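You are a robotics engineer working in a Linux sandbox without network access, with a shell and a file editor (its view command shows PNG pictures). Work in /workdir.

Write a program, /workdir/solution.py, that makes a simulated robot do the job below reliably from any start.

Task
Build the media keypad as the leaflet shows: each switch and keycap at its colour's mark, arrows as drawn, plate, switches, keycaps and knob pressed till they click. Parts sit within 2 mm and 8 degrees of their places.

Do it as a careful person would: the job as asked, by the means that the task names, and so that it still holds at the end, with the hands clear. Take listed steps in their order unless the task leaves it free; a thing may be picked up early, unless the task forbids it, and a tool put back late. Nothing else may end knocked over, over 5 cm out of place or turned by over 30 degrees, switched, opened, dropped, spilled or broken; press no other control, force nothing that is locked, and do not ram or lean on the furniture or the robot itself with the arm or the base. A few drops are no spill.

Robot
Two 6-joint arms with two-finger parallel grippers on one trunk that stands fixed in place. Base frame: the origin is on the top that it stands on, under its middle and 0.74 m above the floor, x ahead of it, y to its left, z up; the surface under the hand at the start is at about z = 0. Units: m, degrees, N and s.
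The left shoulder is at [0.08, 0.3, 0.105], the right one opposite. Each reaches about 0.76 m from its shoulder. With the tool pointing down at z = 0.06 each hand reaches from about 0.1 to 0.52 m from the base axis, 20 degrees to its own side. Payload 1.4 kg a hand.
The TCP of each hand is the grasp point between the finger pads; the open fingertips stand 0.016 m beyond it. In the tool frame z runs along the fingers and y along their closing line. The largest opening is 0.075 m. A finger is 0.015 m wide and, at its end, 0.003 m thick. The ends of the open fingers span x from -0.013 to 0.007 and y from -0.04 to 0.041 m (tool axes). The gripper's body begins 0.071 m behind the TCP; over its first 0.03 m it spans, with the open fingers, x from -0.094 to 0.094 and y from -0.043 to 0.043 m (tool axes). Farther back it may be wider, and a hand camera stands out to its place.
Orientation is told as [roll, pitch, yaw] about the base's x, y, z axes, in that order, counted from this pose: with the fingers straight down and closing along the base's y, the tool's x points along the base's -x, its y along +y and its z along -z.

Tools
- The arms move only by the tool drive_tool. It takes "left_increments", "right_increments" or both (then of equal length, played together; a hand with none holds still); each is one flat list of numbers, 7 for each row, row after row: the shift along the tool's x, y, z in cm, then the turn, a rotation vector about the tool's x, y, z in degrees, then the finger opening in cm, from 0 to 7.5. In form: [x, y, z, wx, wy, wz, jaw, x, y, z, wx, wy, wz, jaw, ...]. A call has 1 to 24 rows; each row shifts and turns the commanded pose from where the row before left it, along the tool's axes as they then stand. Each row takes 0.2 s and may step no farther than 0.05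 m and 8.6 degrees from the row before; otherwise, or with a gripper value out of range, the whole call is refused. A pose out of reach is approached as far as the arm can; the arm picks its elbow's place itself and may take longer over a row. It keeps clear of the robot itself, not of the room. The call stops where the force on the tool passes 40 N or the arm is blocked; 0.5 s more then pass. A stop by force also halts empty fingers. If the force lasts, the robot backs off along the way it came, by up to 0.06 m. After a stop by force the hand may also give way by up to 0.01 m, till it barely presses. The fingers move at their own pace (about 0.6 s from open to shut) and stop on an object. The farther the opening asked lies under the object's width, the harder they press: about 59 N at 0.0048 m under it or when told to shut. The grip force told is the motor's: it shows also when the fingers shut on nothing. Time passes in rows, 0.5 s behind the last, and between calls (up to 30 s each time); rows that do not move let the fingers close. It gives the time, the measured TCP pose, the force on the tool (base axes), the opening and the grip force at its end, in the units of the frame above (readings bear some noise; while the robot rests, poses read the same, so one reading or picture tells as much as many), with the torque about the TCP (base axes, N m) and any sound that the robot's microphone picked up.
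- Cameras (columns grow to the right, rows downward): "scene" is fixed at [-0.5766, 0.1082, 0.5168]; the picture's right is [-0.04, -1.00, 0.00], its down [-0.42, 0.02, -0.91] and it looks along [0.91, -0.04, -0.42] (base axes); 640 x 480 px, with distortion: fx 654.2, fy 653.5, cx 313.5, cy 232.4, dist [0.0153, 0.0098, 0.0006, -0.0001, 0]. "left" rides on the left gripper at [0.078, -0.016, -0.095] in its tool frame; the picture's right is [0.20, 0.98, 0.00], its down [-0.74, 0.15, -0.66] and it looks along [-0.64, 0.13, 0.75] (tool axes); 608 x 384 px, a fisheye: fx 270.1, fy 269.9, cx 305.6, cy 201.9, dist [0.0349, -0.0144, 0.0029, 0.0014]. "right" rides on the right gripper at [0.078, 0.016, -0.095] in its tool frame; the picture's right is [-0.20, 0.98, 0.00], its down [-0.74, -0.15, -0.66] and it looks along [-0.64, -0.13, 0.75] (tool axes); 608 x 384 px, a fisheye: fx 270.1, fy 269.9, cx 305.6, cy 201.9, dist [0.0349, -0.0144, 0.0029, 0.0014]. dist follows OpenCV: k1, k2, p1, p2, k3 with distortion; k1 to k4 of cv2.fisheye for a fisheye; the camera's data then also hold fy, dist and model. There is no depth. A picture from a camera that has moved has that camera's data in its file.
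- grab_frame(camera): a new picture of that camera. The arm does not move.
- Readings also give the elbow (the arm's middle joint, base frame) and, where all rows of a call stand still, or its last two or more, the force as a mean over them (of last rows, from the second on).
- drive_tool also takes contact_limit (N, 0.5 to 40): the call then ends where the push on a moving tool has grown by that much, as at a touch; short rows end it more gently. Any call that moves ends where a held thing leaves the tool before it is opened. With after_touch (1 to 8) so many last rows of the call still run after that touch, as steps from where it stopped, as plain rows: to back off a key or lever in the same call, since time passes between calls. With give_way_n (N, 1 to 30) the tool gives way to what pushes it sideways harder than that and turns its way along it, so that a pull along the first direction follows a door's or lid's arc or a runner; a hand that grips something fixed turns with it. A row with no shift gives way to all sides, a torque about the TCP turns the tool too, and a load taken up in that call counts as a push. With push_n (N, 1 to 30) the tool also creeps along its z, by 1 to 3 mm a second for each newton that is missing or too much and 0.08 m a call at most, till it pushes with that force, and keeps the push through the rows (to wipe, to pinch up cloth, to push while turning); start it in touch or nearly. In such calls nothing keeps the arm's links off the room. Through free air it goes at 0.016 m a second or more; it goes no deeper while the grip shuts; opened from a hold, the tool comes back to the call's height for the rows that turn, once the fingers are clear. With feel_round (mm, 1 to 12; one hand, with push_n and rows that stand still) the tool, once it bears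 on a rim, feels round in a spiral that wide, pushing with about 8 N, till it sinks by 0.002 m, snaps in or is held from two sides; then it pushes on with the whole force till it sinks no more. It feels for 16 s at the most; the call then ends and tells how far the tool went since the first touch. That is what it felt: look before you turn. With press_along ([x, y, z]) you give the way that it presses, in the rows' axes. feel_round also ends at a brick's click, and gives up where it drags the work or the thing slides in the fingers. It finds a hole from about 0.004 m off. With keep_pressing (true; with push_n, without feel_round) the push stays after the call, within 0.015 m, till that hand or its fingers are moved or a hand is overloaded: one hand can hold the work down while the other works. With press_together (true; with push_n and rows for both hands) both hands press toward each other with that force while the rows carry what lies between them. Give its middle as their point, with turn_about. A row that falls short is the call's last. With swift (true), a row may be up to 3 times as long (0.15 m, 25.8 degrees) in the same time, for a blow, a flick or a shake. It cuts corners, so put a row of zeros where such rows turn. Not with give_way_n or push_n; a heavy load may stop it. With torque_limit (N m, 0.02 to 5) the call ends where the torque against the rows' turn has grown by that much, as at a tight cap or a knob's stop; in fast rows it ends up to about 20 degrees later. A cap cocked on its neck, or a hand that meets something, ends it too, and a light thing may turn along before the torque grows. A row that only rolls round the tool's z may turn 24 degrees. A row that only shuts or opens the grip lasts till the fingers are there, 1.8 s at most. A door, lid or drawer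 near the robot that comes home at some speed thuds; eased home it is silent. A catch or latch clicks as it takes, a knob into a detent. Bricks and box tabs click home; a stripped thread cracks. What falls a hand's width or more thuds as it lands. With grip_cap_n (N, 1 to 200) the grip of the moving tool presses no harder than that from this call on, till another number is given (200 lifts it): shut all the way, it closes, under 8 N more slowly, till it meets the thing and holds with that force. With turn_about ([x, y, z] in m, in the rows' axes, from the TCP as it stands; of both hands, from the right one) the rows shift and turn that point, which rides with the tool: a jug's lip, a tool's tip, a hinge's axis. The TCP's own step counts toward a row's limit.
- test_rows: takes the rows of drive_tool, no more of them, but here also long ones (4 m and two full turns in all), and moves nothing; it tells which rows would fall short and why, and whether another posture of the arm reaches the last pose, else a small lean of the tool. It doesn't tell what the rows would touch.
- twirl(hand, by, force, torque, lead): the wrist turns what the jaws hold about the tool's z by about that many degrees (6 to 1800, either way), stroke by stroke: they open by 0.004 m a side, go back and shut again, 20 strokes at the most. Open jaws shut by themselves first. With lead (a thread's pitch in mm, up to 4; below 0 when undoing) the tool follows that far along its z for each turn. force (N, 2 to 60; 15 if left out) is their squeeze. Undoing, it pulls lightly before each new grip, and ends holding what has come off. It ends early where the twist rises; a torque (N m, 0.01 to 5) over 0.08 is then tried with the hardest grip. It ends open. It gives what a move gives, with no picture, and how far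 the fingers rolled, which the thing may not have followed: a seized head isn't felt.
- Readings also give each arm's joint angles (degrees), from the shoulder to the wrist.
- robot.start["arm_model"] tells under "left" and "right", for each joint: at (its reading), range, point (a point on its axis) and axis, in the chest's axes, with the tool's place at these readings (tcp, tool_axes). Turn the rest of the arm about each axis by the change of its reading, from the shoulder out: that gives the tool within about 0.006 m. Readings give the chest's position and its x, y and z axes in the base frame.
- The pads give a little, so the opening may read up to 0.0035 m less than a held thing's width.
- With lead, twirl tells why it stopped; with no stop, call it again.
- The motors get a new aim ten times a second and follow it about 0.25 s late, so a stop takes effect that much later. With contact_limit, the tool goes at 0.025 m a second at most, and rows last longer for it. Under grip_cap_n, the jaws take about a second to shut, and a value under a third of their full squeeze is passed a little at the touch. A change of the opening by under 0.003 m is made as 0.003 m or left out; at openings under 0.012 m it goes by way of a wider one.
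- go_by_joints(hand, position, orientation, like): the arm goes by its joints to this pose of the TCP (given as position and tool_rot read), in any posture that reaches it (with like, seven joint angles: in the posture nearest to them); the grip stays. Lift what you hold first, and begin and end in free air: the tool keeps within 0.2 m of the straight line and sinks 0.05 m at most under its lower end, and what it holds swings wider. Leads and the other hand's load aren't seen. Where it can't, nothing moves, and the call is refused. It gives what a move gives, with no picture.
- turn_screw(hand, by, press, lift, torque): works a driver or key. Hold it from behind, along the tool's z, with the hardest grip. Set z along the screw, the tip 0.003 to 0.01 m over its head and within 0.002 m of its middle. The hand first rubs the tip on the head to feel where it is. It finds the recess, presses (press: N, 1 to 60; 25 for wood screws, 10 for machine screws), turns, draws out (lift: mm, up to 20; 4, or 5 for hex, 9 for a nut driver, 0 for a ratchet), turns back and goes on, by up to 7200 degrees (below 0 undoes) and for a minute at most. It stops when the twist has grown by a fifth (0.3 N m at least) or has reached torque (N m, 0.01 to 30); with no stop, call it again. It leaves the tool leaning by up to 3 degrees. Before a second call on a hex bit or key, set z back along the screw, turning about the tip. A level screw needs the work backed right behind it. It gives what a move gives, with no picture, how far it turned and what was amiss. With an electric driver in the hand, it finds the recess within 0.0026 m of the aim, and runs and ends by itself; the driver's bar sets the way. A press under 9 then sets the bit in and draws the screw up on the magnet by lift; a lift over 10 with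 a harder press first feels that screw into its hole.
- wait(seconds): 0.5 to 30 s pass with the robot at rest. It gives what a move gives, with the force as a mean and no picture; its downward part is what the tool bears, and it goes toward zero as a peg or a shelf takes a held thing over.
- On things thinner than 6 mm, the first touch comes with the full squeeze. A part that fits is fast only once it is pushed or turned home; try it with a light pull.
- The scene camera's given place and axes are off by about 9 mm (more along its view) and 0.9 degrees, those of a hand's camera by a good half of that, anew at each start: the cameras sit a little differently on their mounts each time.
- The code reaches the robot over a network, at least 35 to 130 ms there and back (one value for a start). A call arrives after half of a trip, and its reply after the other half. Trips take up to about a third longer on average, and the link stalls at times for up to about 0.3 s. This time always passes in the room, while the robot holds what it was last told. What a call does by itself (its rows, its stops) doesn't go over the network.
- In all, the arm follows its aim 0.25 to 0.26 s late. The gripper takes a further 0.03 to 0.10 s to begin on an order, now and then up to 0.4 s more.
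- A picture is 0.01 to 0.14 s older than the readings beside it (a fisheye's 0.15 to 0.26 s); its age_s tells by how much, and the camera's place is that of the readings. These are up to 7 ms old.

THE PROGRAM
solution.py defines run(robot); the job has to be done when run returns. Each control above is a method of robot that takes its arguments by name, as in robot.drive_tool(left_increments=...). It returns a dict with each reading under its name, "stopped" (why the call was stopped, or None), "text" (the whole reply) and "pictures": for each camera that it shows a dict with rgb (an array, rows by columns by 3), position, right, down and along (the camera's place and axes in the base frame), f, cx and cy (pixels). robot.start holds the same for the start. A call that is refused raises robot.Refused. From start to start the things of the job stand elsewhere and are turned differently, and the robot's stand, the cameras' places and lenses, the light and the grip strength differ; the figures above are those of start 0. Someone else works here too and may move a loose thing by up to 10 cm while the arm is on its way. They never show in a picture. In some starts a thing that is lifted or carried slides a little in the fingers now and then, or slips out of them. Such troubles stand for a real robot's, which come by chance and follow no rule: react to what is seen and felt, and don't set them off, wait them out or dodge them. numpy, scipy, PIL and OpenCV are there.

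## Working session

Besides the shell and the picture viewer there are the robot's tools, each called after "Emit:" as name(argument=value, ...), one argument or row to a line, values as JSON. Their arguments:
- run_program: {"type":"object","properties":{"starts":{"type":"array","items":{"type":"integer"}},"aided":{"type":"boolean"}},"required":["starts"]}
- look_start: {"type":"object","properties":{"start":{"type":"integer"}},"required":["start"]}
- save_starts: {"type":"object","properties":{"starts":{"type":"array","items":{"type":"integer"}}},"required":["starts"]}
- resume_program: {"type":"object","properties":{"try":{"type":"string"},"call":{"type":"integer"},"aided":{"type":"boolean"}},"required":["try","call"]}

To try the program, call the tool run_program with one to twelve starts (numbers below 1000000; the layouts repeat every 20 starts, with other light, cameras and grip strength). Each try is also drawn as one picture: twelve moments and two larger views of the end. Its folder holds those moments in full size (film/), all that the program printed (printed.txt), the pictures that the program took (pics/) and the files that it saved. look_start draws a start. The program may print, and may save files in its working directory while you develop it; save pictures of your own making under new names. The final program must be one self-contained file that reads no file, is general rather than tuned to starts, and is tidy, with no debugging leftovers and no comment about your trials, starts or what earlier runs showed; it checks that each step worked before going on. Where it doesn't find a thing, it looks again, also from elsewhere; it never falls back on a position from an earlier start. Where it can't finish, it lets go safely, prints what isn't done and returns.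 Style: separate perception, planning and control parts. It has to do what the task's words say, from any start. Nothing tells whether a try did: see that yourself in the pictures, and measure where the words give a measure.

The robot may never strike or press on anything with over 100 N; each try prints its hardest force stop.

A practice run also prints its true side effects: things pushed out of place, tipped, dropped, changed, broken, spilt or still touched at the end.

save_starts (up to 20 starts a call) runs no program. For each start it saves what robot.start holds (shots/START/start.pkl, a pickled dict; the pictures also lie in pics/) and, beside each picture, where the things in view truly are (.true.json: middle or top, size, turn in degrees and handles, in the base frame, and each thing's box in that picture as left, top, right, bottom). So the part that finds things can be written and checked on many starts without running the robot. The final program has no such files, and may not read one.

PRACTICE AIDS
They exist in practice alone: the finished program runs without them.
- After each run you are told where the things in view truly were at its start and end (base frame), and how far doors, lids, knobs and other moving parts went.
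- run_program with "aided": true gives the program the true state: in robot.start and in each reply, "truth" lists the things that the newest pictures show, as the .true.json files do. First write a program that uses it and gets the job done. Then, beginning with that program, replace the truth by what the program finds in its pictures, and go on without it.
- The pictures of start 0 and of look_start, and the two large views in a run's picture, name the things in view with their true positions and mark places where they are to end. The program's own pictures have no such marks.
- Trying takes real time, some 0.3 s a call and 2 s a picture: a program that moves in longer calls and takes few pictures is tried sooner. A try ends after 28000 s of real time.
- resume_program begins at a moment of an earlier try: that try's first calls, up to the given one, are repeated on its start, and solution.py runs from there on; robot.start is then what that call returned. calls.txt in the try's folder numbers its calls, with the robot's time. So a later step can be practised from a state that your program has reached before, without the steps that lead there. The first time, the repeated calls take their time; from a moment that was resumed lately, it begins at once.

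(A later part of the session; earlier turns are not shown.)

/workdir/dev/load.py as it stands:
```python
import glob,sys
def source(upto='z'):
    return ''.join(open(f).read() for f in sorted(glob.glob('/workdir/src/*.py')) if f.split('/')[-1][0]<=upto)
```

```bash
cd /workdir; cat src/e_sight.py
```

```text
# ======================================================================================
# Perception: spotting and recognising the parts
# ======================================================================================

VIVID = {"red": (0.45, 0.75), "yellow": (0.4, 0.7), "green": (0.12, 0.32), "blue": (0.17, 0.4), "purple": (0.15, 0.35)}
NEAR = 235.0    # how close a small part has to be to be recognised
SEEN_AS = {"board": "green", "brass": "yellow"}


def tone_matches(rgb, table):
    """How well each colour matches each tone, from 0 to 1, given the table's brightness."""
    grey = rgb.mean(-1)
    chroma = (rgb - grey[..., None]) / (grey[..., None] + 10)
    strengths = chroma @ np.array([CHROMA[colour] for colour in COLOURS]).T
    matches = {colour: ramp(strengths[..., index], *VIVID[colour]) * (strengths.argmax(-1) == index)
               for index, colour in enumerate(COLOURS)}
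    pale = 1 - sum(matches.values())
    matches.update(white=pale * ramp(grey / table, 0.75, 1.05), black=pale * ramp(grey / table, 0.6, 0.35), steel=pale)
    return matches | {tone: matches[colour] for tone, colour in SEEN_AS.items()}


@dataclass
class Blob:
    """A patch of one tone in a picture."""

    tone: str
    pixels: np.ndarray
    eye: np.ndarray
    ray: np.ndarray     # toward its middle, in the room's axes
    solid_angle: float

    def at(self, height):
        return self.eye + self.ray * (height - self.eye[2]) / self.ray[2]

    @property
    def distance(self):
        return np.linalg.norm(self.at(10) - self.eye)

    @property
    def area(self):
        return self.solid_angle * self.distance ** 2


class Look:
    """A picture at half size, sorted by colour, with what the robot and the known parts take up of it."""

    def __init__(self, view, camera, scene, robot_balls):
        self.view, self.camera, self.scene, self.eye = view, camera, scene, camera[:3, 3]
        rgb = cv2.resize(view.rgb, None, fx=0.5, fy=0.5, interpolation=cv2.INTER_AREA)
        self.pixels = np.stack(np.indices(rgb.shape[:2])[::-1], -1) * 2 + 0.5
        rays = view.rays(self.pixels)
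        self.rays = rays @ camera[:3, :3].T
        _, self.tones, entry = (values.reshape(rgb.shape[:2]) for values in cast(scene, rays.reshape(-1, 3)))
        self.taken = grown(entry > 0, 3)
        offsets, radii = robot_balls[:, :3] - self.eye, robot_balls[:, 3]
        robot = (self.rays @ offsets.T > np.sqrt(((offsets ** 2).sum(1) - radii ** 2).clip(1))).any(-1)
        self.open = view.shows(self.pixels) & ~grown(entry == 0, 2) & ~robot & (self.rays[..., 2] < -0.42)
        level = rgb[self.open & ~self.taken].reshape(-1, 3)
        level = level if len(level) > 100 else rgb.reshape(-1, 3)
        greys = level[np.ptp(level, axis=1) <= max(0.25, np.percentile(np.ptp(level, axis=1) / (level.max(1) + 1), 10)) * (level.max(1) + 1)]
        self.balance = greys.mean() / greys.mean(0)
        self.rgb = rgb * self.balance
        self.table = np.percentile((level * self.balance).max(1), 40)
        self.matches = tone_matches(self.rgb, self.table)

    def shown(self, points):
        """Whether the view to these points of the room is open, and their pixels at half size."""
        pixels = (self.view.project(apply(inverse(self.camera), points)) / 2).astype(int)
        columns, rows = pixels.clip(0, np.array(self.open.shape[::-1]) - 1).T
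        return self.open[rows, columns], (rows, columns)

    def covers(self, point, distance):
        return np.linalg.norm(point - self.eye) < distance and self.shown(ring(15, point[2], *point[:2], 6))[0].all()

    def blobs(self, tone):
        """The patches of a tone that no known part accounts for."""
        alike = [TONES.index(other) for other in TONES if SEEN_AS.get(other, other) == tone]
        known = self.taken if tone == "black" else grown(np.isin(self.tones, alike), 3)
        mask = (self.matches[tone] > 0.5) & self.open & ~known
        count, labels = cv2.connectedComponents(np.uint8(grown(mask, 1)))
        members = [(labels == label) & mask for label in range(1, count)]
        return [Blob(tone, self.pixels[member], self.eye, unit(self.rays[member].mean(0)),
                     member.sum() * 4 / self.view.focal.prod()) for member in members]

    def labels(self):
        """What each pixel tells of the table."""
        brightness = self.rgb.max(-1) / self.table
        vivid = sum(self.matches[colour] for colour in COLOURS) > 0.5
        labels = np.where(vivid | (brightness < 0.62), Ground.CLUTTER, Ground.BARE)
        labels[(brightness > 1.35) & ~vivid] = Ground.BRIGHT
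        labels[self.taken] = Ground.UNSEEN
        return labels


def grown(mask, pixels):
    return cv2.dilate(np.uint8(mask), np.ones((2 * pixels + 1,) * 2, np.uint8)) > 0


class Patch:
    """The pixels around a blob, against which guesses of a part's pose are tried."""

    TELLING = [TONES.index("white"), TONES.index("steel")]

    def __init__(self, look, blob):
        self.look, self.blob = look, blob
        low, high = blob.pixels.min(0), blob.pixels.max(0)
        border = min(20, 4 + 0.45 * (high - low).max())
        step = max(1, np.sqrt((high - low + 2 * border).prod() / 2000))
        pixels = np.stack(np.meshgrid(*(np.arange(a - border, b + border, step) for a, b in zip(low, high))), -1)
        colours = look.view.sample(pixels).clip(0).reshape(-1, 3) * look.balance
        pixels = pixels.reshape(-1, 2)
        self.rays = look.view.rays(pixels)
        self.cover = np.where(look.view.shows(pixels), cast(look.scene, self.rays)[0], 0)
        matches = tone_matches(colours, look.table)
        self.matches = np.array([matches.get(tone, np.zeros(len(colours))) for tone in TONES])
        outline = cv2.convexHull(np.float32(blob.pixels))
        self.own = matches[blob.tone] * np.array([cv2.pointPolygonTest(outline, tuple(pixel), True) > -3 for pixel in pixels])
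        self.matches[NOTHING] = 1 - self.own
        self.main = np.array([SEEN_AS.get(tone, tone) == blob.tone for tone in TONES])

    def _tones(self, solids, frame):
        depth, tones, _ = cast([(solids, frame)], self.rays)
        return np.where(depth < self.cover, tones, NOTHING)

    def centred(self, solids, frame):
        """The pose shifted on the level so that the shape's main tone lies on the blob."""
        shown = self.main[self._tones(solids, frame)]
        if not shown.any():
            return frame
        up = self.look.camera[2, :3]
        found, drawn = (ray * (frame[:3, 3] @ up + 10) / (ray @ up) for ray in (self.own @ self.rays, shown @ self.rays))
        return pose(found - drawn) @ frame

    def mismatch(self, solids, frame):
        """The pixels that disagree with a pose, as a share of the blob. Signs and stems count more."""
        tones = self._tones(solids, frame)
        wrong = 1 - self.matches[tones, np.arange(len(tones))]
        telling = np.isin(tones, self.TELLING) | (self.main[tones] & (self.matches[TONES.index("white")] > 0.5))
        return (wrong * (1 + 2 * telling)).sum() / max(self.own.sum(), 1)


def fitted(look, part, frame, shifts, turns):
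    """Fits a part near a pose in the camera's frame, given how far off it may be in its own axes."""
    axes = twist_axes(frame[:3, :3])
    doubt = axes @ spread(shifts, turns) @ axes.T
    return Fit(look.view, part.solids, frame, doubt, look.scene, hunt(look.view, part.solids, frame, doubt, look.scene))


def recognise(look, blob, parts):
    """The part among these that a blob shows, with its fit, or None."""
    patch, to_camera, guesses = Patch(look, blob), inverse(look.camera), []
    for part in parts:
        middle = (part.points.min(0) + part.points.max(0)) / 2 * (not part.large)
        for index, rest in enumerate(part.design.resting()):
            for yaw in range(0, 360 // (1 if index else len(part.design.turns)), 15):
                frame = turn(Z, yaw) @ rest
                frame[:2, 3] += (blob.at(apply(frame, middle)[2]) - apply(frame, middle))[:2]
                frame = patch.centred(part.solids, to_camera @ frame)
                guesses.append((patch.mismatch(part.solids, frame) + 0.03 * bool(index), part, frame))
    tried, results = [], []
    for _, part, frame in sorted(guesses, key=lambda guess: guess[0]):
        if len(tried) < 7 and all(other is not part or gap(frame, before)[1] > 20 for other, before in tried):
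            tried.append((part, frame))
            fit = fitted(look, part, frame, *(((6, 4, 8), (4, 8, 6)) if part.large else ((1.5, 1.5, 4), (3, 3, 8))))
            results.append((patch.mismatch(part.solids, fit.pose) + 0.6 * (1 - fit.support), part, fit))
    results.sort(key=lambda result: result[0])
    note_guesses(look, blob, results)
    fault, part, fit = results[0]
    return (part, fit) if fault < 0.65 and fit.support > 0.6 else None


def recognise_by_marks(look, blobs, part):
    """The fit of a large part that is found by its pins or colour marks, or None."""
    marks = [(SEEN_AS.get(solid.tone, solid.tone), solid.centre) for solid in part.solids
             if solid.tone in HUES and solid.radius < 15]
    blobs = [blob for blob in blobs if 8 < blob.area < 600 and blob.distance < 400]
    pairs = [(blob, centre) for tone, centre in marks for blob in blobs if blob.tone == tone]
    eye, guesses = look.eye, []
    for (first, near), (second, far) in itertools.combinations(pairs, 2):
        seen, meant = second.at(far[2]) - first.at(near[2]), far - near
        if np.hypot(*meant[:2]) < 20 or not 0.85 < np.hypot(*seen[:2]) / np.hypot(*meant[:2]) < 1.2:
            continue
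        frame = turn(Z, (np.arctan2(seen[1], seen[0]) - np.arctan2(meant[1], meant[0])) / DEG)
        frame[:3, 3] = eye + (first.at(near[2]) - eye) * np.hypot(*meant[:2]) / np.hypot(*seen[:2]) - frame[:3, :3] @ near
        met = {}
        for blob, centre in pairs:
            miss = np.linalg.norm(np.cross(apply(frame, centre) - eye, blob.ray))
            met[id(blob)] = max(met.get(id(blob), 0), ramp(miss, 10, 2))
        guesses.append((sum(met.values()), frame))
    for score, frame in sorted(guesses, key=lambda guess: -guess[0])[:3]:
        if score > 2.4:
            fit = fitted(look, part, inverse(look.camera) @ frame, (4, 4, 8), (3, 2, 3))
            note_guesses(look, None, [(score, part, fit)])
            if fit.support > 0.6 and fit.length > 200:
                return fit
    return None


class Ground:
    """A map of the table: where it is bare, where something lies, and where something tall and bright stands."""

    CELL, CORNER, SHAPE = 2.0, np.array([-300, -760]), (560, 760)
    UNSEEN, BARE, CLUTTER, BRIGHT = range(4)

    def __init__(self):
        self.points = np.stack([*(np.indices(self.SHAPE) * self.CELL + self.CORNER[:, None, None]), np.zeros(self.SHAPE)], -1)
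        self.labels = np.full(self.SHAPE, self.UNSEEN, np.uint8)
        self.distance = np.full(self.SHAPE, 560.0)

    def cells(self, points):
        cells = ((points[..., :2] - self.CORNER) / self.CELL + 0.5).astype(int).clip(0, np.array(self.SHAPE) - 1)
        return cells[..., 0], cells[..., 1]

    def update(self, look):
        """Takes over what a picture shows from about as near as any before it."""
        distance = np.linalg.norm(self.points - look.eye, axis=-1)
        cells = np.nonzero(distance < self.distance + 40)
        shown, pixels = look.shown(self.points[cells])
        labels = look.labels()[pixels]
        told = shown & ((labels != self.UNSEEN) | (self.labels[cells] != self.BARE))
        cells, labels = (cells[0][told], cells[1][told]), labels[told]
        self.labels[cells] = labels
        self.distance[cells] = np.where(labels == self.UNSEEN, 560, distance[cells])

    def depth_in_tall(self):
        """How far each cell lies inside a large bright thing such as the leaflet; negative outside."""
        bright = cv2.morphologyEx(np.uint8(self.labels == self.BRIGHT), cv2.MORPH_OPEN, np.ones((4, 4), np.uint8))
        bright = cv2.morphologyEx(bright, cv2.MORPH_CLOSE, np.ones((13, 13), np.uint8))
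        outlines = cv2.findContours(bright, cv2.RETR_EXTERNAL, cv2.CHAIN_APPROX_SIMPLE)[0]
        tall = np.zeros(self.SHAPE, np.uint8)
        for outline in outlines:
            if cv2.contourArea(outline) * self.CELL ** 2 > 15000:
                cv2.fillPoly(tall, [outline], 1)
        inside, outside = (cv2.distanceTransform(mask, cv2.DIST_L2, 3).clip(0, 200) for mask in (tall, 1 - tall))
        return (inside - outside) * self.CELL


class Sight:
    """Takes pictures and keeps the belief, the map and the list of unexplained blobs up to date."""

    def __init__(self, belief, hands, parts):
        self.belief, self.hands, self.parts = belief, hands, parts
        self.keypad, self.mounted = parts[0], {}
        self.ground, self.sightings = Ground(), []
        self.table_points = [np.zeros(2), *(hand.chain.foot[:2] for hand in hands)]

    def known(self):
        return [part for part in self.parts if part.frame is not None]

    def held_by(self, hand):
        return next((part for part in self.parts if part.holder is hand), None)

    def seat(self, part):
        """A part's place in the keypad. The plate, once it is on, tells where the windows are."""
        seat = shift(*part.design.seat)
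        plate = self.parts[2]
        return self.mounted[plate] @ inverse(shift(*plate.design.seat)) @ seat if plate in self.mounted else seat

    def mount(self, part, frame):
        self.mounted[part] = frame
        self.keypad.take_on(part, frame)
        part.forget()

    def _learn(self, hand, located, fit, floor):
        guess, jacobian = relative(hand.riding(hand.seat, hand.seat_block), located)
        soften = np.linalg.inv(np.eye(6) + fit.information @ floor)
        gradient = fit.gradient + fit.information @ twist_between(guess, fit.pose)
        self.belief.learn(jacobian, soften @ fit.information, soften @ gradient)

    def fit_fingers(self, hand, view):
        located = (hand.pose, hand.jacobian())
        guess, jacobian = relative(hand.riding(hand.seat, hand.seat_block), located)
        doubt, floor = self.belief.doubt(jacobian), spread(0.1, 0.05)
        fit = Fit(view, hand.fingers, guess, doubt + floor, start=hunt(view, hand.fingers, guess, doubt))
        if fit.support > 0.6:
            self._learn(hand, located, fit, floor)

    def _scene(self, hand, parts):
        to_camera = inverse(hand.camera)
        return [(hand.fingers, inverse(hand.seat))] + [(part.solids, to_camera @ part.pose) for part in parts]

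    @staticmethod
    def _floor(part):
        """What no fit of a part can tell, since its shape is known only so well."""
        return spread(0.15, 0.1) if part.large else spread(0.3, 1)

    def follow(self, hand, view, part):
        """Fits one part near where it is believed to be. Gives None where too little of it would show."""
        guess, jacobian = relative(hand.riding(hand.seat, hand.seat_block), part.located())
        if np.linalg.norm(guess[:3, 3]) > (420 if part.large else 260):
            return None
        if not view.shows(view.project(guess[:3, 3]), -60 if part.large else 8):
            return None
        doubt, floor = self.belief.doubt(jacobian), self._floor(part)
        others = self._scene(hand, [other for other in self.known() if other is not part
                                    and gap(other.pose, part.pose)[0] < 40 + other.radius + part.radius])
        fit = Fit(view, part.solids, guess, doubt + floor, others, hunt(view, part.solids, guess, doubt, others))
        if fit.length < (150 if part.large else 30):
            return None
        drift = twist_between(guess, fit.pose)
        surprise = drift @ np.linalg.solve(doubt + floor, drift)
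        note_fit(hand, view, part, fit, surprise)
        if fit.support < 0.6 or surprise > 40:
            return False
        self._learn(hand, part.located(), fit, floor)
        return True

    def _register(self, hand, part, fit):
        """Enters a part that was just recognised, with what is likely of how it lies."""
        frame = hand.camera @ fit.pose
        rest = min(part.design.resting(), key=lambda rest: np.linalg.norm(rest[2, :3] - frame[2, :3]))
        lowest = apply(frame, part.points)[:, 2].min()
        if part is self.keypad:
            height, height_doubt, lean_doubt = 0, 0.2, 0.2
        elif part.large or lowest > 10:
            height, height_doubt, lean_doubt = lowest, 10, 8
        else:
            height, height_doubt, lean_doubt = 1.5, 2, 3
        frame[:3, :3] = spin(np.cross(frame[:3, :3] @ rest[2, :3], Z)) @ frame[:3, :3]
        frame[2, 3] = rest[2, 3] + height
        part.put(frame, spread((40, 40, height_doubt), (lean_doubt, lean_doubt, 20)))
        self._learn(hand, part.located(), fit, self._floor(part))
        self.table_points.append(part.pose[:2, 3])
        self.sightings = [blob for blob in self.sightings if blob.tone != part.design.tone
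                          or np.linalg.norm(blob.at(10) - part.pose[:3, 3]) > part.radius + 5]
        note_found(part)

    def _look(self, hand, view):
        balls = [np.linspace((0, 0, 0, 50), (0, 0, 70, 45), 3), np.linspace((0, 0, 100, 32), (-80, 0, 500, 32), 20)]
        for other in self.hands:
            links = [other.chain.foot, *other.chain.skeleton(other.joints), other.pose[:3, 3]][:3 if other is hand else None]
            balls += [np.linspace((*start, 55), (*end, 55), 9) for start, end in zip(links, links[1:])]
        near = [part for part in self.known() if gap(part.pose, hand.camera)[0] < 650]
        return Look(view, hand.camera, self._scene(hand, near), np.vstack(balls))

    def survey(self, hand, view, wanted=()):
        """Makes the most of a picture. A wanted part that should show and does not is forgotten."""
        for part in sorted(self.known(), key=lambda part: (not part.large, part not in wanted)):
            if self.follow(hand, view, part) is False and part in wanted:
                part.forget()
        look = self._look(hand, view)
        for part in self.parts[:3]:
            if part.frame is None and part not in self.mounted and self._find_large(hand, look, part):
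                look = self._look(hand, view)
        self.ground.update(look)
        self.sightings = [blob for blob in self.sightings if blob.eye is look.eye or not look.covers(blob.at(10), NEAR)]
        blobs = self._small_blobs(look)
        found = [blob for blob in blobs if blob.distance < NEAR and self._find_small(hand, look, blob)]
        if found:
            self.ground.update(self._look(hand, view))
        self.sightings += [blob for blob in blobs if all(blob is not other for other in found)]

    def _find_large(self, hand, look, part):
        if part.design.tone in COLOURS:
            blobs = [blob for blob in look.blobs(part.design.tone) if blob.area > 1200]
            self.sightings += blobs
            results = (recognise(look, blob, [part]) for blob in blobs if blob.area > 3500 and blob.distance < 380)
            fit = next((result[1] for result in results if result), None)
        else:
            fit = recognise_by_marks(look, [blob for colour in COLOURS for blob in look.blobs(colour)], part)
        if fit:
            self._register(hand, part, fit)
        return bool(fit)

    def _small_blobs(self, look):
        tall = self.ground.depth_in_tall()
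        return [blob for tone in (*COLOURS, "black") for blob in look.blobs(tone)
                if (150 if tone == "black" else 45) < blob.area < 900 and tall[self.ground.cells(blob.at(0))] < 10]

    def _find_small(self, hand, look, blob):
        alike = [part for part in self.parts[3:] if part.design.tone == blob.tone]
        if all(part in self.mounted or part.holder for part in alike):
            return False
        part, fit = recognise(look, blob, alike) or (None, None)
        if part is None or part in self.mounted or part.holder:
            return False
        self._register(hand, part, fit)
        return True

    def outside(self, points):
        """How far points lie outside the stretch of table that the robot and the parts have been seen on."""
        sides = ConvexHull(self.table_points).equations
        return (points[..., :2] @ sides[:, :2].T + sides[:, 2]).max(-1).clip(0)

    def bare_spots(self, room, count, radius):
        """Points well apart on bare table among the parts, nearest first to where both arms work best."""
        bare = np.uint8((self.ground.labels == Ground.BARE) & (room.tops == 0))
        roomy = cv2.distanceTransform(bare, cv2.DIST_L2, 3) * Ground.CELL > radius
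        points = self.ground.points[::5, ::5][roomy[::5, ::5]]
        spots = []
        for point in sorted(points[self.outside(points) < 30], key=lambda point: np.hypot(point[0] - 300, point[1] / 2)):
            if len(spots) < count and all(np.linalg.norm(point - spot) > 45 for spot in spots):
                spots.append(point)
        return spots
```

```bash
cd /workdir; cat src/f_plan.py src/h_control.py
```

```text
# ======================================================================================
# Planning
# ======================================================================================

HOVER = 40.0
TOO_COSTLY = 150.0


def rise(tools):
    """The way up for a tool that keeps its pads in their planes."""
    closing = tools[..., :3, 1]
    return unit(Z - closing * closing[..., 2:])


def raised(tools, height):
    tools = tools.copy()
    tools[..., :3, 3] += height * rise(tools)
    return tools


def widened(image, radius):
    size = 2 * round(radius / Ground.CELL) + 1
    return cv2.dilate(image, cv2.getStructuringElement(cv2.MORPH_ELLIPSE, (size, size)))


class Room:
    """What a plan has to keep clear of: the table, the known parts, clutter and tall things."""

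    CLUTTER = 18

    def __init__(self, ground, parts):
        self.ground = ground
        self.tops = np.zeros(ground.SHAPE, np.float32)
        solids = [apply(part.pose, solid.vertices) for part in parts for solid in part.solids]
        for points in sorted(solids, key=lambda points: points[:, 2].max()):
            cv2.fillConvexPoly(self.tops, cv2.convexHull(np.int32(ground.cells(points)[::-1]).T), points[:, 2].max())
        heights = np.maximum(self.tops, self.CLUTTER * np.float32(ground.labels > Ground.BARE))
        self.near, self.wide = widened(heights, 4), widened(heights, 12)
        self.tall = ground.depth_in_tall()

    def crowding(self, points, moving):
        """Cost of each set of points. Tall things lean away, so they leave more room higher up."""
        cells, heights = self.ground.cells(points), points[..., 2]

        def sunk(tops):
            return (tops[cells] - heights).max(-1)

        cost = 0.5 * (self.tall[cells] + 25 - 0.35 * heights.clip(0, 200)).max(-1).clip(0)
        cost += 100 * ramp(sunk(self.tops), 0, 2)
        if moving:
            return cost + (sunk(self.wide) + 22).clip(0)
        return cost + 5 * ramp(sunk(self.near), 0, 4) + 1.5 * ramp(sunk(self.wide), 0, 8)

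    def is_clear(self, places, part, margin):
        """Whether a part would have the table to itself at each of these places."""
        heights = self.wide if margin > 4 else self.near
        return heights[self.ground.cells(apply(places, part.contour()))].max(1, initial=0) == 0

    def cost(self, arm, joints, opening, moving=False, load=np.zeros((0, 3))):
        """Cost of each posture, from the joints' limits, the robot itself and the room."""
        margin = arm.chain.margin(joints)
        costs = np.where(margin > 1, (10 - margin).clip(0) ** 2 / 20, np.inf)
        able = margin > 1
        centres, radii = hand_balls(opening, arm.chain.sign)
        clearance = arm.chain.clearance(joints[able], np.vstack([centres, load]), np.r_[radii, np.zeros(len(load))])
        points = apply(arm.tools_at(joints[able]), np.vstack([hand_probes(opening), load]))
        costs[able] += (15 - clearance).clip(0) ** 2 / 15 + self.crowding(points, moving)
        return costs


@dataclass
class Leg:
    """One carry: the arm, the tool's pose on the part, and where the part goes."""

    arm: Hand
    grasp: np.ndarray
    width: float
    place: np.ndarray
    seat: np.ndarray    # the part's pose in the keypad; none where it is only set down on the way


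class Planner:
    """Chooses routes, points of view and grasps, and shuns those that have failed."""

    def __init__(self, arms, sight):
        self.arms, self.sight = arms, sight
        self.failures = []
        self.random = np.random.default_rng(1)

    def room(self, without=None):
        return Room(self.sight.ground, [part for part in self.sight.known() if part is not without and not part.holder])

    def shun(self, arm, tool):
        self.failures.append((arm, tool))

    def _shunning(self, arm, tools):
        costs = np.zeros(len(tools))
        for failed, tool in self.failures:
            alike = (tools[:, :3, :3] * tool[:3, :3]).sum((1, 2)) > 1 + 2 * np.cos(20 * DEG)
            costs += 7 * (failed is arm) * alike * (np.linalg.norm(tools[:, :3, 3] - tool[:3, 3], axis=1) < 25)
        return costs

    def route(self, arm, goal):
        """Joint angles on the way to a goal: the straight way, bent as far as needed to keep clear."""
        room, held = self.room(), self.sight.held_by(arm)
        load = apply(held.frame, held.contour()) if held else np.zeros((0, 3))
        shares = np.linspace(0, 1, 17)[1:, None]
        straight = arm.joints + shares * (goal - arm.joints)
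        bows = np.c_[np.sin(np.pi * shares).clip(0) ** 0.7, np.sin(2 * np.pi * shares)]
        usual = np.array([[10, 10, 12, 10, 10, 20], [5, 5, 6, 5, 5, 10]])
        best = np.zeros((2, 6))
        for scale in (1, 1, 1, 0.5, 0.5, 0.25, 0.25):
            bends = best + scale * usual * self.random.standard_normal((50, 2, 6))
            bends[:2] = best, 0.7 * best
            paths = np.clip(straight + bows @ bends, arm.chain.LOW + 1.5, arm.chain.HIGH - 1.5)
            costs = room.cost(arm, paths.reshape(-1, 6), arm.opening, True, load).reshape(len(paths), -1).clip(0, 500)
            totals = costs.sum(1) + 4 * ((bends / usual) ** 2).sum((1, 2))
            best, path, worst = bends[totals.argmin()], paths[totals.argmin()], costs[totals.argmin()]
            if worst.max() < worst[[0, -1]].max() + 3 and worst.sum() < 40:
                break
        note('route', arm.side, goal, 'worst', worst.max(), 'ends', worst[[0, -1]], 'bend', best[0])
        return path

    def best_posture(self, arm, tools):
        joints = arm.joints_for(np.array(tools))
        return joints[self.room().cost(arm, joints, arm.opening, True).argmin()]

    def lead(self, part, visited):
        """The most promising point at which to look for a part, given those looked at already, or None."""
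        sight = self.sight
        blobs = [blob for blob in sight.sightings if blob.tone == part.design.tone and (blob.area > 1200) == part.large]
        points = np.array([blob.at(10) for blob in blobs]).reshape(-1, 3)
        near = 70 if part.large else 25
        backing = (np.linalg.norm(points[:, None] - points, axis=-1) < near).sum(1).clip(0, 4)
        leads = [(blob.distance / 200 + abs(np.log(blob.area / (7000 if part.large else 300))) - count / 2, point)
                 for blob, point, count in zip(blobs, points, backing)]
        if part.last_seen is not None:
            around = ring(85, 10, *part.last_seen[:2], 5)
            leads += [(1.5, np.r_[part.last_seen[:2], 10]), *((4, point) for point in around[sight.outside(around) < 30])]
        tall = sight.ground.depth_in_tall()
        leads = [(cost + sight.outside(point) / 100 + 3 * sum(np.linalg.norm(point - before) < near for before in visited), point)
                 for cost, point in leads if tall[sight.ground.cells(point)] < 10]
        cost, point = min(leads, key=lambda lead: lead[0], default=(np.inf, None))
        return point if cost < 6.5 else None

    def viewpoint(self, point, distance, active):
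        """An arm and a tool pose from which a point shows beside the fingertips, or None."""
        axes = np.array([turn(Z, yaw) @ pose(rotation=POINTING_DOWN) @ turn(Y, pitch) @ turn(X, lean)
                         for yaw in range(0, 360, 30) for pitch in (-20, 0, 20, 40) for lean in (-25, 0, 25)])
        room, options = self.room(), []
        for arm in self.arms:
            gaze = np.array([-0.34, 0, 0.94])
            tools = pose(point) @ axes @ pose(-arm.seat[:3, 3] - distance * gaze)
            costs = room.cost(arm, arm.joints_for(tools), arm.opening, True) + self._shunning(arm, tools)
            costs += (tilt(-tools) / 20) ** 2 + 2 * (arm is not active) + 10 * bool(self.sight.held_by(arm))
            options.append((costs.min(), arm, tools[costs.argmin()]))
        cost, arm, tool = min(options, key=lambda option: option[0])
        note('viewpoint', point, arm.side, cost)
        return (arm, tool) if cost < TOO_COSTLY / 3 else None

    def _holding(self, room, places, grasps, widths, spare, upright):
        """Cost of holding a part at each place, for each arm and each grasp."""
        tools = np.array(places)[:, None] @ grasps
        lean = tilt(-tools)
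        able = lean < 55
        costs = np.full((len(places), len(self.arms), len(grasps)), np.inf)
        for index, arm in enumerate(self.arms):
            there, above = (room.cost(arm, arm.joints_for(raised(tools[able], height)), max(widths) + spare)
                            for height in (0, HOVER))
            costs[:, index][able] = (np.maximum(there, above) + self._shunning(arm, tools[able])
                                     + upright * (lean[able] / 15) ** 2)
        return costs.reshape(len(places), -1)

    def _stopovers(self, room, part):
        """Poses on bare table at which a part may be set down to be gripped anew."""
        rests = part.design.resting()[:None if tilt(part.pose) > 135 else 1]
        spots = self.sight.bare_spots(room, 25 if part.large else 22, 60 if part.large else 25)
        places = np.array([shift(*spot) @ turn(Z, yaw) @ rest
                           for spot in spots for yaw in range(0, 360, 30) for rest in rests]).reshape(-1, 4, 4)
        return places[room.is_clear(places, part, 12)]

    def leg(self, part, keypad):
        """The first carry of the cheapest way to bring a part to its seat, or None."""
        design, room = part.design, self.room(without=part)
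        grasps, widths = map(list, zip(*design.grasps()))
        if part.holder:
            grasps, widths = grasps + [inverse(part.frame)], widths + [widths[0]]
        grasps = np.array(grasps)
        if part.holder:
            start = np.full((len(self.arms), len(grasps)), np.inf)
            start[self.arms.index(part.holder), -1] = 0
        else:
            start = self._holding(room, [part.pose], grasps, widths, 14, 0.5)
        seats = [self.sight.seat(part) @ turn(Z, yaw) for yaw in design.turns]
        places = [keypad.pose @ seat for seat in seats]
        to_go = self._holding(room, places, grasps, widths, 8, 1.0)
        stopover = 12
        if (start.ravel() + to_go).min() > stopover:
            stops = self._stopovers(room, part)
            if len(stops):
                there = self._holding(room, stops, grasps, widths, 14, 0.5)
                seated = to_go
                for _ in range(2):
                    onward = (there + to_go.min(0)).min(1, keepdims=True)
                    to_go = np.vstack([seated, there + stopover + onward])
                places, seats = places + list(stops), seats + [None] * len(stops)
        totals = start.ravel() + to_go
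        place, choice = np.unravel_index(totals.argmin(), totals.shape)
        arm, grasp = divmod(choice, len(grasps))
        note('leg', part.name, self.arms[arm].side, 'cost', totals.min(), start.ravel()[choice], 'tilt', tilt(-grasps[grasp]), 'to', places[place][:3, 3], 'SEAT' if seats[place] is not None else 'STOPOVER')
        if totals.min() < TOO_COSTLY:
            return Leg(self.arms[arm], grasps[grasp], widths[grasp], places[place], seats[place])
        return None


# ======================================================================================
# Control
# ======================================================================================


class Arm(Hand):
    """Moves one arm. Goals are true poses; the aim is what the joints were last told."""

    LAG = np.array([0.2, 0.7, 0.55, 0.3, 0.28, 0.3])
    STIFFNESS = np.array([80, 80, 80, 10, 10, 10]) * 1000 * DEG ** 2
    PULSE_START = np.array([0.3, 0.8, 0.7, 0.3, 0.3, 0.35])
    PULSE_GAIN = np.array([0.5, 0.6, 0.6, 0.45, 0.45, 0.45])
    FINE = (1, 3, 4, 5)     # the shoulder and the wrist, which suffice for the last millimetres

    def __init__(self, robot, belief, side):
        super().__init__(belief, side, robot.start)
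        self.robot = robot
        self._aim_at(self.joints)
        self.jaws = 75.0
        self.reply = robot.start
        self.clicks = 0
        self.adrift = True

    @property
    def force(self):
        return np.array(self.reply[self.side + "_contact_force"])

    def _take(self, reply):
        self.reply = reply
        self.read(reply)
        note_reply(self, reply)
        heard = " ".join(line for line in reply["text"].lower().splitlines() if line.startswith("heard"))
        self.clicks += heard.count("snap") + heard.count("click")

    def _row(self, tool):
        """The next row toward a pose. The robot takes rows to two decimals, so the rest is carried on."""
        step = inverse(self.command) @ tool
        row = np.r_[step[:3, 3] / 10, spin_vector(step[:3, :3]) / DEG, self.jaws / 10].round(2)
        self.command = self.command @ pose(row[:3] * 10, spin(row[3:6] * DEG))
        return row

    def _aim_at(self, joints):
        self.aim, self.command = joints, self.chain.tool(joints)

    def drive(self, aims, step=40.0, **options):
        """Leads the aim through sets of joint angles, with a row or more for each. Tells whether all rows ran."""
        rows = []
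        for aim in np.clip(aims, self.chain.LOW, self.chain.HIGH):
            way = self.chain.tool(np.linspace(self.aim, aim, 21))
            distance, angle = np.max([gap(*pair) for pair in zip(way, way[1:])], axis=0) * 20
            count = int(max(distance / step, angle / 7.5)) + 1
            rows += [self._row(tool) for tool in self.chain.tool(np.linspace(self.aim, aim, count + 1)[1:])]
            self.aim = aim
        for first in range(0, len(rows), 24):
            increments = {self.side + "_increments": np.ravel(rows[first:first + 24]).tolist()}
            self._take(self.robot.drive_tool(**increments, **options))
            if self.reply["stopped"] or "out of reach" in self.reply["text"]:
                self._aim_at(self.joints)
                self.adrift = True
                return False
        return True

    def run(self, path, **options):
        """Leads the joints through a path of readings, each aim ahead by what friction holds back."""
        lead, here, aims = self.aim - self.joints, self.joints, []
        for joints in path:
            way = joints - here
            lead = lead + np.clip(np.abs(way) / 0.3, 0, 1) * (self.LAG * np.sign(way) - lead)
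            aims.append(joints + lead)
            here = joints
        return self.drive(aims, **options)

    def line(self, goal, step=8.0, **options):
        """Moves straight to a true pose."""
        start = self.pose
        twist = twist_between(start, goal)
        shares = np.linspace(0, 1, int(np.linalg.norm(twist[:3]) / step) + 2)[1:]
        return self.run([self.joints_near(moved(start, twist * share), np.zeros(3)) for share in shares], **options)

    def trim(self, wanted, tolerances, tries=8):
        """Brings joints within their tolerances by short pulses, which move a stuck joint by little."""
        for _ in range(tries):
            miss = wanted - self.joints
            miss[np.abs(miss) < tolerances] = 0
            if not miss.any():
                return True
            pulse = np.sign(miss) * self.PULSE_START + miss + miss.clip(-0.6, 0.6) * (1 / self.PULSE_GAIN - 1)
            self.drive([self.joints + pulse, self.joints + miss, self.joints + miss])
        return False

    def sink(self, goal, point):
        """Lowers a point of the tool to its height at a goal by the shoulder alone, so that the wrist stays as it is."""
        shoulder = np.eye(6)[1]
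        way = self.joints_near(goal, point, self.FINE)[1] - self.joints[1]
        return self.drive([self.joints + shoulder * 0.8 * self.LAG, self.joints + shoulder * (way + self.LAG)], step=2.5)

    def push(self, point, force, **options):
        """Presses with a point of the tool. Each joint is aimed ahead by what its share of the force bends it."""
        bend = self.chain.slopes(self.joints, point)[:3].T @ force / self.STIFFNESS
        return self.drive([self.joints + bend + self.LAG * np.tanh(bend)] * 2, step=12, **options)

    def relax(self):
        self.drive([self.joints], step=20)

    def align_aim(self, joints):
        """Tells the motors a pose outright, so that the aim is known again."""
        tool = self.chain.tool(np.clip(joints, self.chain.LOW, self.chain.HIGH))
        angles = Rotation.from_matrix(tool[:3, :3] @ POINTING_DOWN).as_euler("xyz", degrees=True).round()
        position = tool[:3, 3].round()
        self._take(self.robot.go_by_joints(hand=self.side, position=(position / 1000).tolist(), orientation=angles.tolist()))
        self._aim_at(self.chain.joints(tool_pose(position, angles)))
        self.adrift = False

    def set_jaws(self, opening, **options):
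        self.jaws = float(np.clip(opening, 0, 75))
        self.drive([self.aim], **options)

    def picture(self):
        self.drive([self.aim])
        reply = self.robot.grab_frame(camera=self.side)
        note_picture(self, reply)
        return View(reply["pictures"][self.side])
```

```bash
cd /workdir; cat src/i_job.py; cat dev/hooks.py dev/build.py
```

```text
# ======================================================================================
# The job
# ======================================================================================

SURVEY = np.array([(0, 0, 95, 84, 90, -75), (20, 20, 75, 76, 90, 0), (40, 0, 95, 84, 90, 100),
                   (70, 0, 95, 84, 90, -40), Chain.PARKED], float)
OFFSETS = np.vstack([np.zeros((2, 2)), ring(1, 0, sides=4)[:, :2], ring(1.8, 0, sides=6)[:, :2]])
TIP = np.array([TIP_X, 0, TIP_Z])


class Hitch(Exception):
    """A step did not work, so the job looks again and tries another way."""


class Impasse(Exception):
    """A part cannot be mounted."""


class Job:
    def __init__(self, robot):
        belief = Belief()
        self.robot = robot
        self.arms = [Arm(robot, belief, side) for side in ("left", "right")]
        self.parts = [Part(belief, design) for design in designs()]
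        self.keypad = self.parts[0]
        self.sight = Sight(belief, self.arms, self.parts)
        self.planner = Planner(self.arms, self.sight)
        self.active = self.arms[0]

    # ---- moving and looking

    def check(self, arm, arrived):
        """Makes sure that a move was made and that what was held still is."""
        held = self.sight.held_by(arm)
        if not arrived:
            arm.set_jaws(arm.jaws)
        if held and arm.opening < 2:
            held.forget()
            raise Hitch(f"the {held.name} slipped out of the fingers")
        if not arrived:
            raise Hitch(f"the {arm.side} arm was stopped on its way")

    def line(self, arm, goal, **options):
        self.check(arm, arm.line(goal, **options))

    def go(self, arm, joints):
        if apply(arm.pose, TIP)[2] < HOVER:
            arm.line(raised(arm.pose, HOVER))
        if arm.adrift:
            arm.align_aim(arm.joints)
        self.check(arm, arm.run(self.planner.route(arm, joints)[1::2]))

    def park(self, arm):
        if np.abs(arm.joints - Chain.PARKED).max() > 5:
            self.go(arm, Chain.PARKED)

    def travel(self, arm, joints):
        """Takes one arm to a posture, with the other out of its way."""
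        if np.isnan(joints).any():
            raise Hitch("the place is out of reach")
        self.park(self.arms[1 - self.arms.index(arm)])
        self.active = arm
        self.go(arm, joints)

    def look_round(self, arm, jitter=0.0):
        for joints in SURVEY:
            self.travel(arm, joints + jitter * self.planner.random.uniform((0, -4, 0, -8, -10, -18), (10, 0, 4, 0, 10, 18)))
            view = arm.picture()
            self.sight.fit_fingers(arm, view)
            self.sight.survey(arm, view)

    def find(self, part):
        """Follows up sightings till a part is recognised; where they run out, both hands look round again."""
        visited, rounds = [], 0
        while part.frame is None:
            point = self.planner.lead(part, visited)
            if point is None or len(visited) > 8 * (rounds + 1):
                if rounds == 2:
                    raise Impasse(f"the {part.name} is not to be found")
                rounds += 1
                for arm in self.arms:
                    self.look_round(arm, jitter=1)
                continue
            visited.append(point)
            arm, tool = self.planner.viewpoint(point, 230 if part.large else 170, self.active) or (None, None)
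            if arm:
                self.planner.shun(arm, tool)
                arm.jaws = 0 if self.sight.held_by(arm) else 75
                self.travel(arm, arm.joints_for(tool))
                self.sight.survey(arm, arm.picture())

    def expect(self, arm, part):
        """Looks at a part that the hand has come to, and makes sure that it is still where it was."""
        before = part.pose
        view = arm.picture()
        self.follow_held(arm, view)
        self.sight.survey(arm, view, [part])
        if part.frame is None or gap(before, part.pose)[0] > 15 or gap(before, part.pose)[1] > 15:
            raise Hitch(f"the {part.name} is not where it was")

    def follow_held(self, arm, view):
        """Measures how the held part sits; it may have slid along the pads."""
        held = self.sight.held_by(arm)
        if held:
            held.loosen((0.15, 0.03, 0.15), (0.1, 0.4, 0.1))
            if self.sight.follow(arm, view, held) is False:
                held.loosen((3, 0.3, 4), (1.5, 10, 1.5))
                self.sight.follow(arm, view, held)

    # ---- handling

    def pick(self, leg, part):
        arm = leg.arm

        def over(height):
            return raised(part.pose @ leg.grasp, height)

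        arm.jaws = leg.width + 14
        self.travel(arm, arm.joints_for(over(HOVER)))
        self.expect(arm, part)
        self.line(arm, over(apply(part.pose, part.points)[:, 2].max() - apply(over(0), TIP)[2] + 6 if not part.large else 20))
        if self.sight.follow(arm, arm.picture(), part) is False:
            part.forget()
            raise Hitch(f"the {part.name} is not where it was")
        self.line(arm, over(1.5))
        self.sight.follow(arm, arm.picture(), part)
        arm.trim(arm.joints_near(over(0), TIP, arm.FINE), np.array([np.inf, 0.12, np.inf, 0.2, 0.3, 0.6]))
        arm.set_jaws(0)
        note('GRIP', part.name, arm.opening, twist_between(over(0), arm.pose)[:3])
        if not -4.5 < arm.opening - leg.width < 1.5:
            arm.set_jaws(leg.width + 14)
            part.forget()
            raise Hitch(f"the fingers did not close on the {part.name} as they should")
        part.grip(arm, leg.grasp)
        self.line(arm, raised(arm.pose, HOVER))
        view = arm.picture()
        self.follow_held(arm, view)
        self.sight.survey(arm, view)
        note_held(leg, part)

    def let_go(self, arm, part, width):
        arm.relax()
        arm.set_jaws(width + 8)
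        part.pass_to(None, spread((0.7, 0.7, 1.5), 1.5))
        arm.line(raised(arm.pose, HOVER))

    def set_down(self, leg, part):
        """Sets the held part on the table, to take it anew from another side or with the other hand."""
        arm = leg.arm

        def over(height):
            return shift(z=height) @ leg.place @ inverse(part.frame)

        self.travel(arm, arm.joints_for(over(HOVER)))
        view = arm.picture()
        self.follow_held(arm, view)
        self.sight.survey(arm, view)
        if not self.planner.room().is_clear(leg.place[None], part, 4)[0]:
            raise Hitch("something lies where the part was to be set down")
        self.line(arm, over(5))
        self.check(arm, arm.sink(over(-4), part.frame[:3, 3]))
        self.let_go(arm, part, leg.width)
        part.loosen((2, 2, 1), (2, 2, 5))
        self.sight.survey(arm, arm.picture(), [part])

    def insert(self, leg, part):
        """Lowers the held part into its seat, searching round the aim where it is caught on the rim."""
        arm, design, keypad = leg.arm, part.design, self.keypad

        def over(height, offset=(0, 0)):
            return keypad.pose @ leg.seat @ shift(*offset, height) @ inverse(part.frame)

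        def height():
            return (inverse(keypad.pose @ leg.seat) @ part.pose)[2, 3]

        aside = [over(HOVER, (0, y)) for y in ((-55, 55) if part.large else (0,))]
        self.travel(arm, self.planner.best_posture(arm, aside))
        self.expect(arm, keypad)
        clicks = arm.clicks
        for count, offset in enumerate(OFFSETS * (1.3 if part.large else 0.7)):
            if count == 0:
                self.line(arm, over(design.rim + 16))
            self.line(arm, over(design.rim + 3.5, offset))
            if height() < design.rim + 1.5:
                self.line(arm, over(design.rim + 5, offset))
            view = arm.picture()
            self.follow_held(arm, view)
            if self.sight.follow(arm, view, keypad) is False and not part.large:
                keypad.loosen((4, 4, 0), (0, 0, 3))
                if not self.sight.follow(arm, view, keypad):
                    raise Hitch("the keypad is not where it was")
            wanted = arm.joints_near(over(design.rim, offset), part.frame[:3, 3], arm.FINE)
            arm.trim(wanted, np.array([np.inf, np.inf, np.inf, 0.06, 0.08, 0.15 if part.large else 0.5]))
            self.check(arm, arm.sink(over(-2), part.frame[:3, 3]))
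            entered = height() < max(0.6 * design.rim, 2.5)
            note_try(self, leg, part, offset, entered)
            if entered or design.rim < 3 or count % 4 == 3:
                self.press(arm, part)
            keypad.loosen((0.3, 0.3, 0), (0, 0, 0.15))
            if arm.clicks > clicks or (not design.force and height() < 0.4 * design.rim):
                return self.finish(leg, part)
        raise Hitch(f"the {part.name} does not go in")

    def press(self, arm, part):
        """Pushes the held part down harder and harder till it clicks."""
        clicks = arm.clicks
        for force in np.arange(6, max(part.design.force, 6) + 1, 3.7):
            pushed = arm.push(part.frame[:3, 3], -force * Z)
            note('  press', force, arm.force, arm.clicks - clicks)
            if not pushed or arm.clicks > clicks or np.linalg.norm(arm.force) > 34:
                break
        arm.relax()
        part.loosen((0.3, 0.05, 0.5), (0.2, 1, 0.2))
        self.check(arm, True)

    def finish(self, leg, part):
        """Lets go of a part in its seat and checks how it sits."""
        arm, keypad = leg.arm, self.keypad
        self.let_go(arm, part, leg.width)
        keypad.loosen((0.5, 0.5, 0), (0, 0, 0.3))
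        view = arm.picture()
        seen = self.sight.follow(arm, view, part)
        self.sight.follow(arm, view, keypad)
        miss = twist_between(leg.seat, inverse(keypad.pose) @ part.pose)
        note_seated(part, seen, miss)
        if not part.design.force and not (seen and np.abs(miss[:3]).max() < 3 and np.abs(miss[3:]).max() < 2.5 * DEG):
            part.forget()
            raise Hitch(f"the {part.name} does not lie flat on the pins")
        self.sight.mount(part, moved(leg.seat, miss * (1, 1, 0, 0, 0, 1) * part.large))

    def mount(self, part):
        for _ in range(24):
            leg = None
            try:
                self.find(self.keypad)
                self.find(part)
                leg = self.planner.leg(part, self.keypad)
                if leg is None:
                    raise Impasse(f"there is no way to bring the {part.name} to its place")
                tool = (leg.place if part.holder else part.pose) @ leg.grasp
                if not part.holder:
                    self.pick(leg, part)
                elif leg.seat is None:
                    self.set_down(leg, part)
                else:
                    return self.insert(leg, part)
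            except Hitch as hitch:
                print(f"Trying again: {hitch}.")
                note('HITCH', hitch)
                if leg:
                    self.planner.shun(leg.arm, tool)
        raise Impasse(f"the {part.name} could not be mounted")

    def build(self):
        for arm in self.arms:
            view = View(self.robot.start["pictures"][arm.side])
            self.sight.fit_fingers(arm, view)
            self.sight.survey(arm, view)
            arm.align_aim(arm.joints + (0, -2, -2, 4, 0, 0))
        for arm in self.arms:
            self.look_round(arm)
        for part in self.parts[1:]:
            self.mount(part)
        for arm in self.arms:
            self.park(arm)


def run(robot):
    job = JOB[0] = Job(robot)
    try:
        job.build()
    except Impasse as impasse:
        print(f"Not finished: {impasse}.")
    print('mounted', len(job.sight.mounted))


import pickle as _pk, time as _time
np.set_printoptions(suppress=True,linewidth=200,precision=2)
TRUTH={}
class Recorder:
    def __init__(s,robot):
        s.robot=robot; s.start=robot.start; s.Refused=robot.Refused; s.log=[('start',{},s.strip(robot.start))]; s.now=0
        s.offline=getattr(robot,'offline',False) is True
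        s.out=None if s.offline else open('notes.txt','w')
        TRUTH.update({t['name']:t for t in robot.start.get('truth') or []})
    def strip(s,d):
        d=dict(d)
        if d.get('pictures'): d['pictures']={c:{**p,'rgb':cv2.imencode('.png',p['rgb'])[1]} for c,p in d['pictures'].items()}
        return d
    def __getattr__(s,name):
        def call(**kw):
            try: d=getattr(s.robot,name)(**kw)
            except s.Refused as e:
                s.log.append((name,kw,{'refused':str(e)})); note('REFUSED',name,str(e)[:200]); raise
            s.log.append((name,kw,d if s.offline else s.strip(d))); s.now=d.get('time',s.now); return d
        return call
    def save(s):
        if not s.offline: _pk.dump(s.log,open('rec.pkl','wb')); s.out.close()
REC=[None]; QUIET=[0]
def note(*a):
    r=REC[0]
    if r and len(r.log)<=QUIET[0]: return
    print('[%d %.0f]'%(len(r.log)-1,r.now) if r else '',*[round(float(x),2) if isinstance(x,(float,np.floating)) else x for x in a],file=r.out if r else None,flush=True)
SEEN=set()
def note_reply(arm,d):
    extra=[l for l in d['text'].split('\n') if l.strip() and not l.startswith(('time','left_','right_','chest','left joints','right joints','truth','No picture'))]
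    extra=[l for l in extra if not('so far' in l and (l in SEEN or SEEN.add(l)))]
    if extra or d['stopped']: note('TEXT',d['stopped'],' | '.join(extra)[:400])
def note_picture(arm,d):
    TRUTH.update({t['name']:t for t in d.get('truth') or []})
def run(robot):
    import traceback
    REC[0]=r=Recorder(robot); t0=_time.process_time()
    try: main(r)
    except Exception:
        if r.offline: raise
        print(traceback.format_exc()[-1500:])
    finally: r.save(); print('cpu',round(_time.process_time()-t0),'calls',len(r.log))
FITS=[]
def note_fit(hand,view,part,fit,m):
    r=REC[0]
    if r and r.offline: FITS.append((len(r.log)-1,part.name,view,fit,m))
    note('   fit',part.name,'len %.0f sup %.2f like %.2f m %.1f'%(fit.length,fit.support,getattr(fit,'likeness',0),m))
JOB=[None]; GUESSES=[]
def tr(n):
    t=TRUTH.get(n); return t and '%s yaw %d tilt %d'%(np.round(np.array(t['centre'])*1000),t['yaw'],t.get('tilt',0))
def yaw_of(f): return np.degrees(np.arctan2(f[1,0],f[0,0]))
def note_found(part): note('FOUND',part.name,part.pose[:3,3].round(1),'yaw %.0f tilt %.0f'%(yaw_of(part.pose),tilt(part.pose)),'| true',tr(part.name))
def note_guesses(look,blob,results):
    r=REC[0]
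    if r and r.offline: GUESSES.append((len(r.log)-1,look,blob,results))
    note('   guess',blob and '%s %s a%.0f d%.0f'%(blob.tone,blob.at(8)[:2].round(),blob.area,blob.distance),*['%s %.2f s%.2f y%.0f t%.0f;'%(p.name.split()[-1],f,ft.support,yaw_of(look.camera@ft.pose),tilt(look.camera@ft.pose)) for f,p,ft in results[:4]])
def tw(t): return np.r_[t[:3],t[3:]/DEG].round(1)
def note_held(leg,part): note('HELD',part.name,leg.arm.opening,tw(twist_between(inverse(leg.grasp),part.frame)))
def note_try(job,leg,part,offset,entered): note('TRY',part.name,offset.round(1),entered,tw(twist_between(leg.seat,inverse(job.keypad.pose)@part.pose)),'F',leg.arm.force)
def note_seated(part,seen,miss): note('SEATED',part.name,seen,tw(miss),tr(part.name))
import sys
from load import *
s=source().replace('def run(robot)','def main(robot)')+open('/workdir/dev/hooks.py').read()
for f in sys.argv[1:]: s+=open(f).read()
open('/workdir/solution.py','w').write(s)
```

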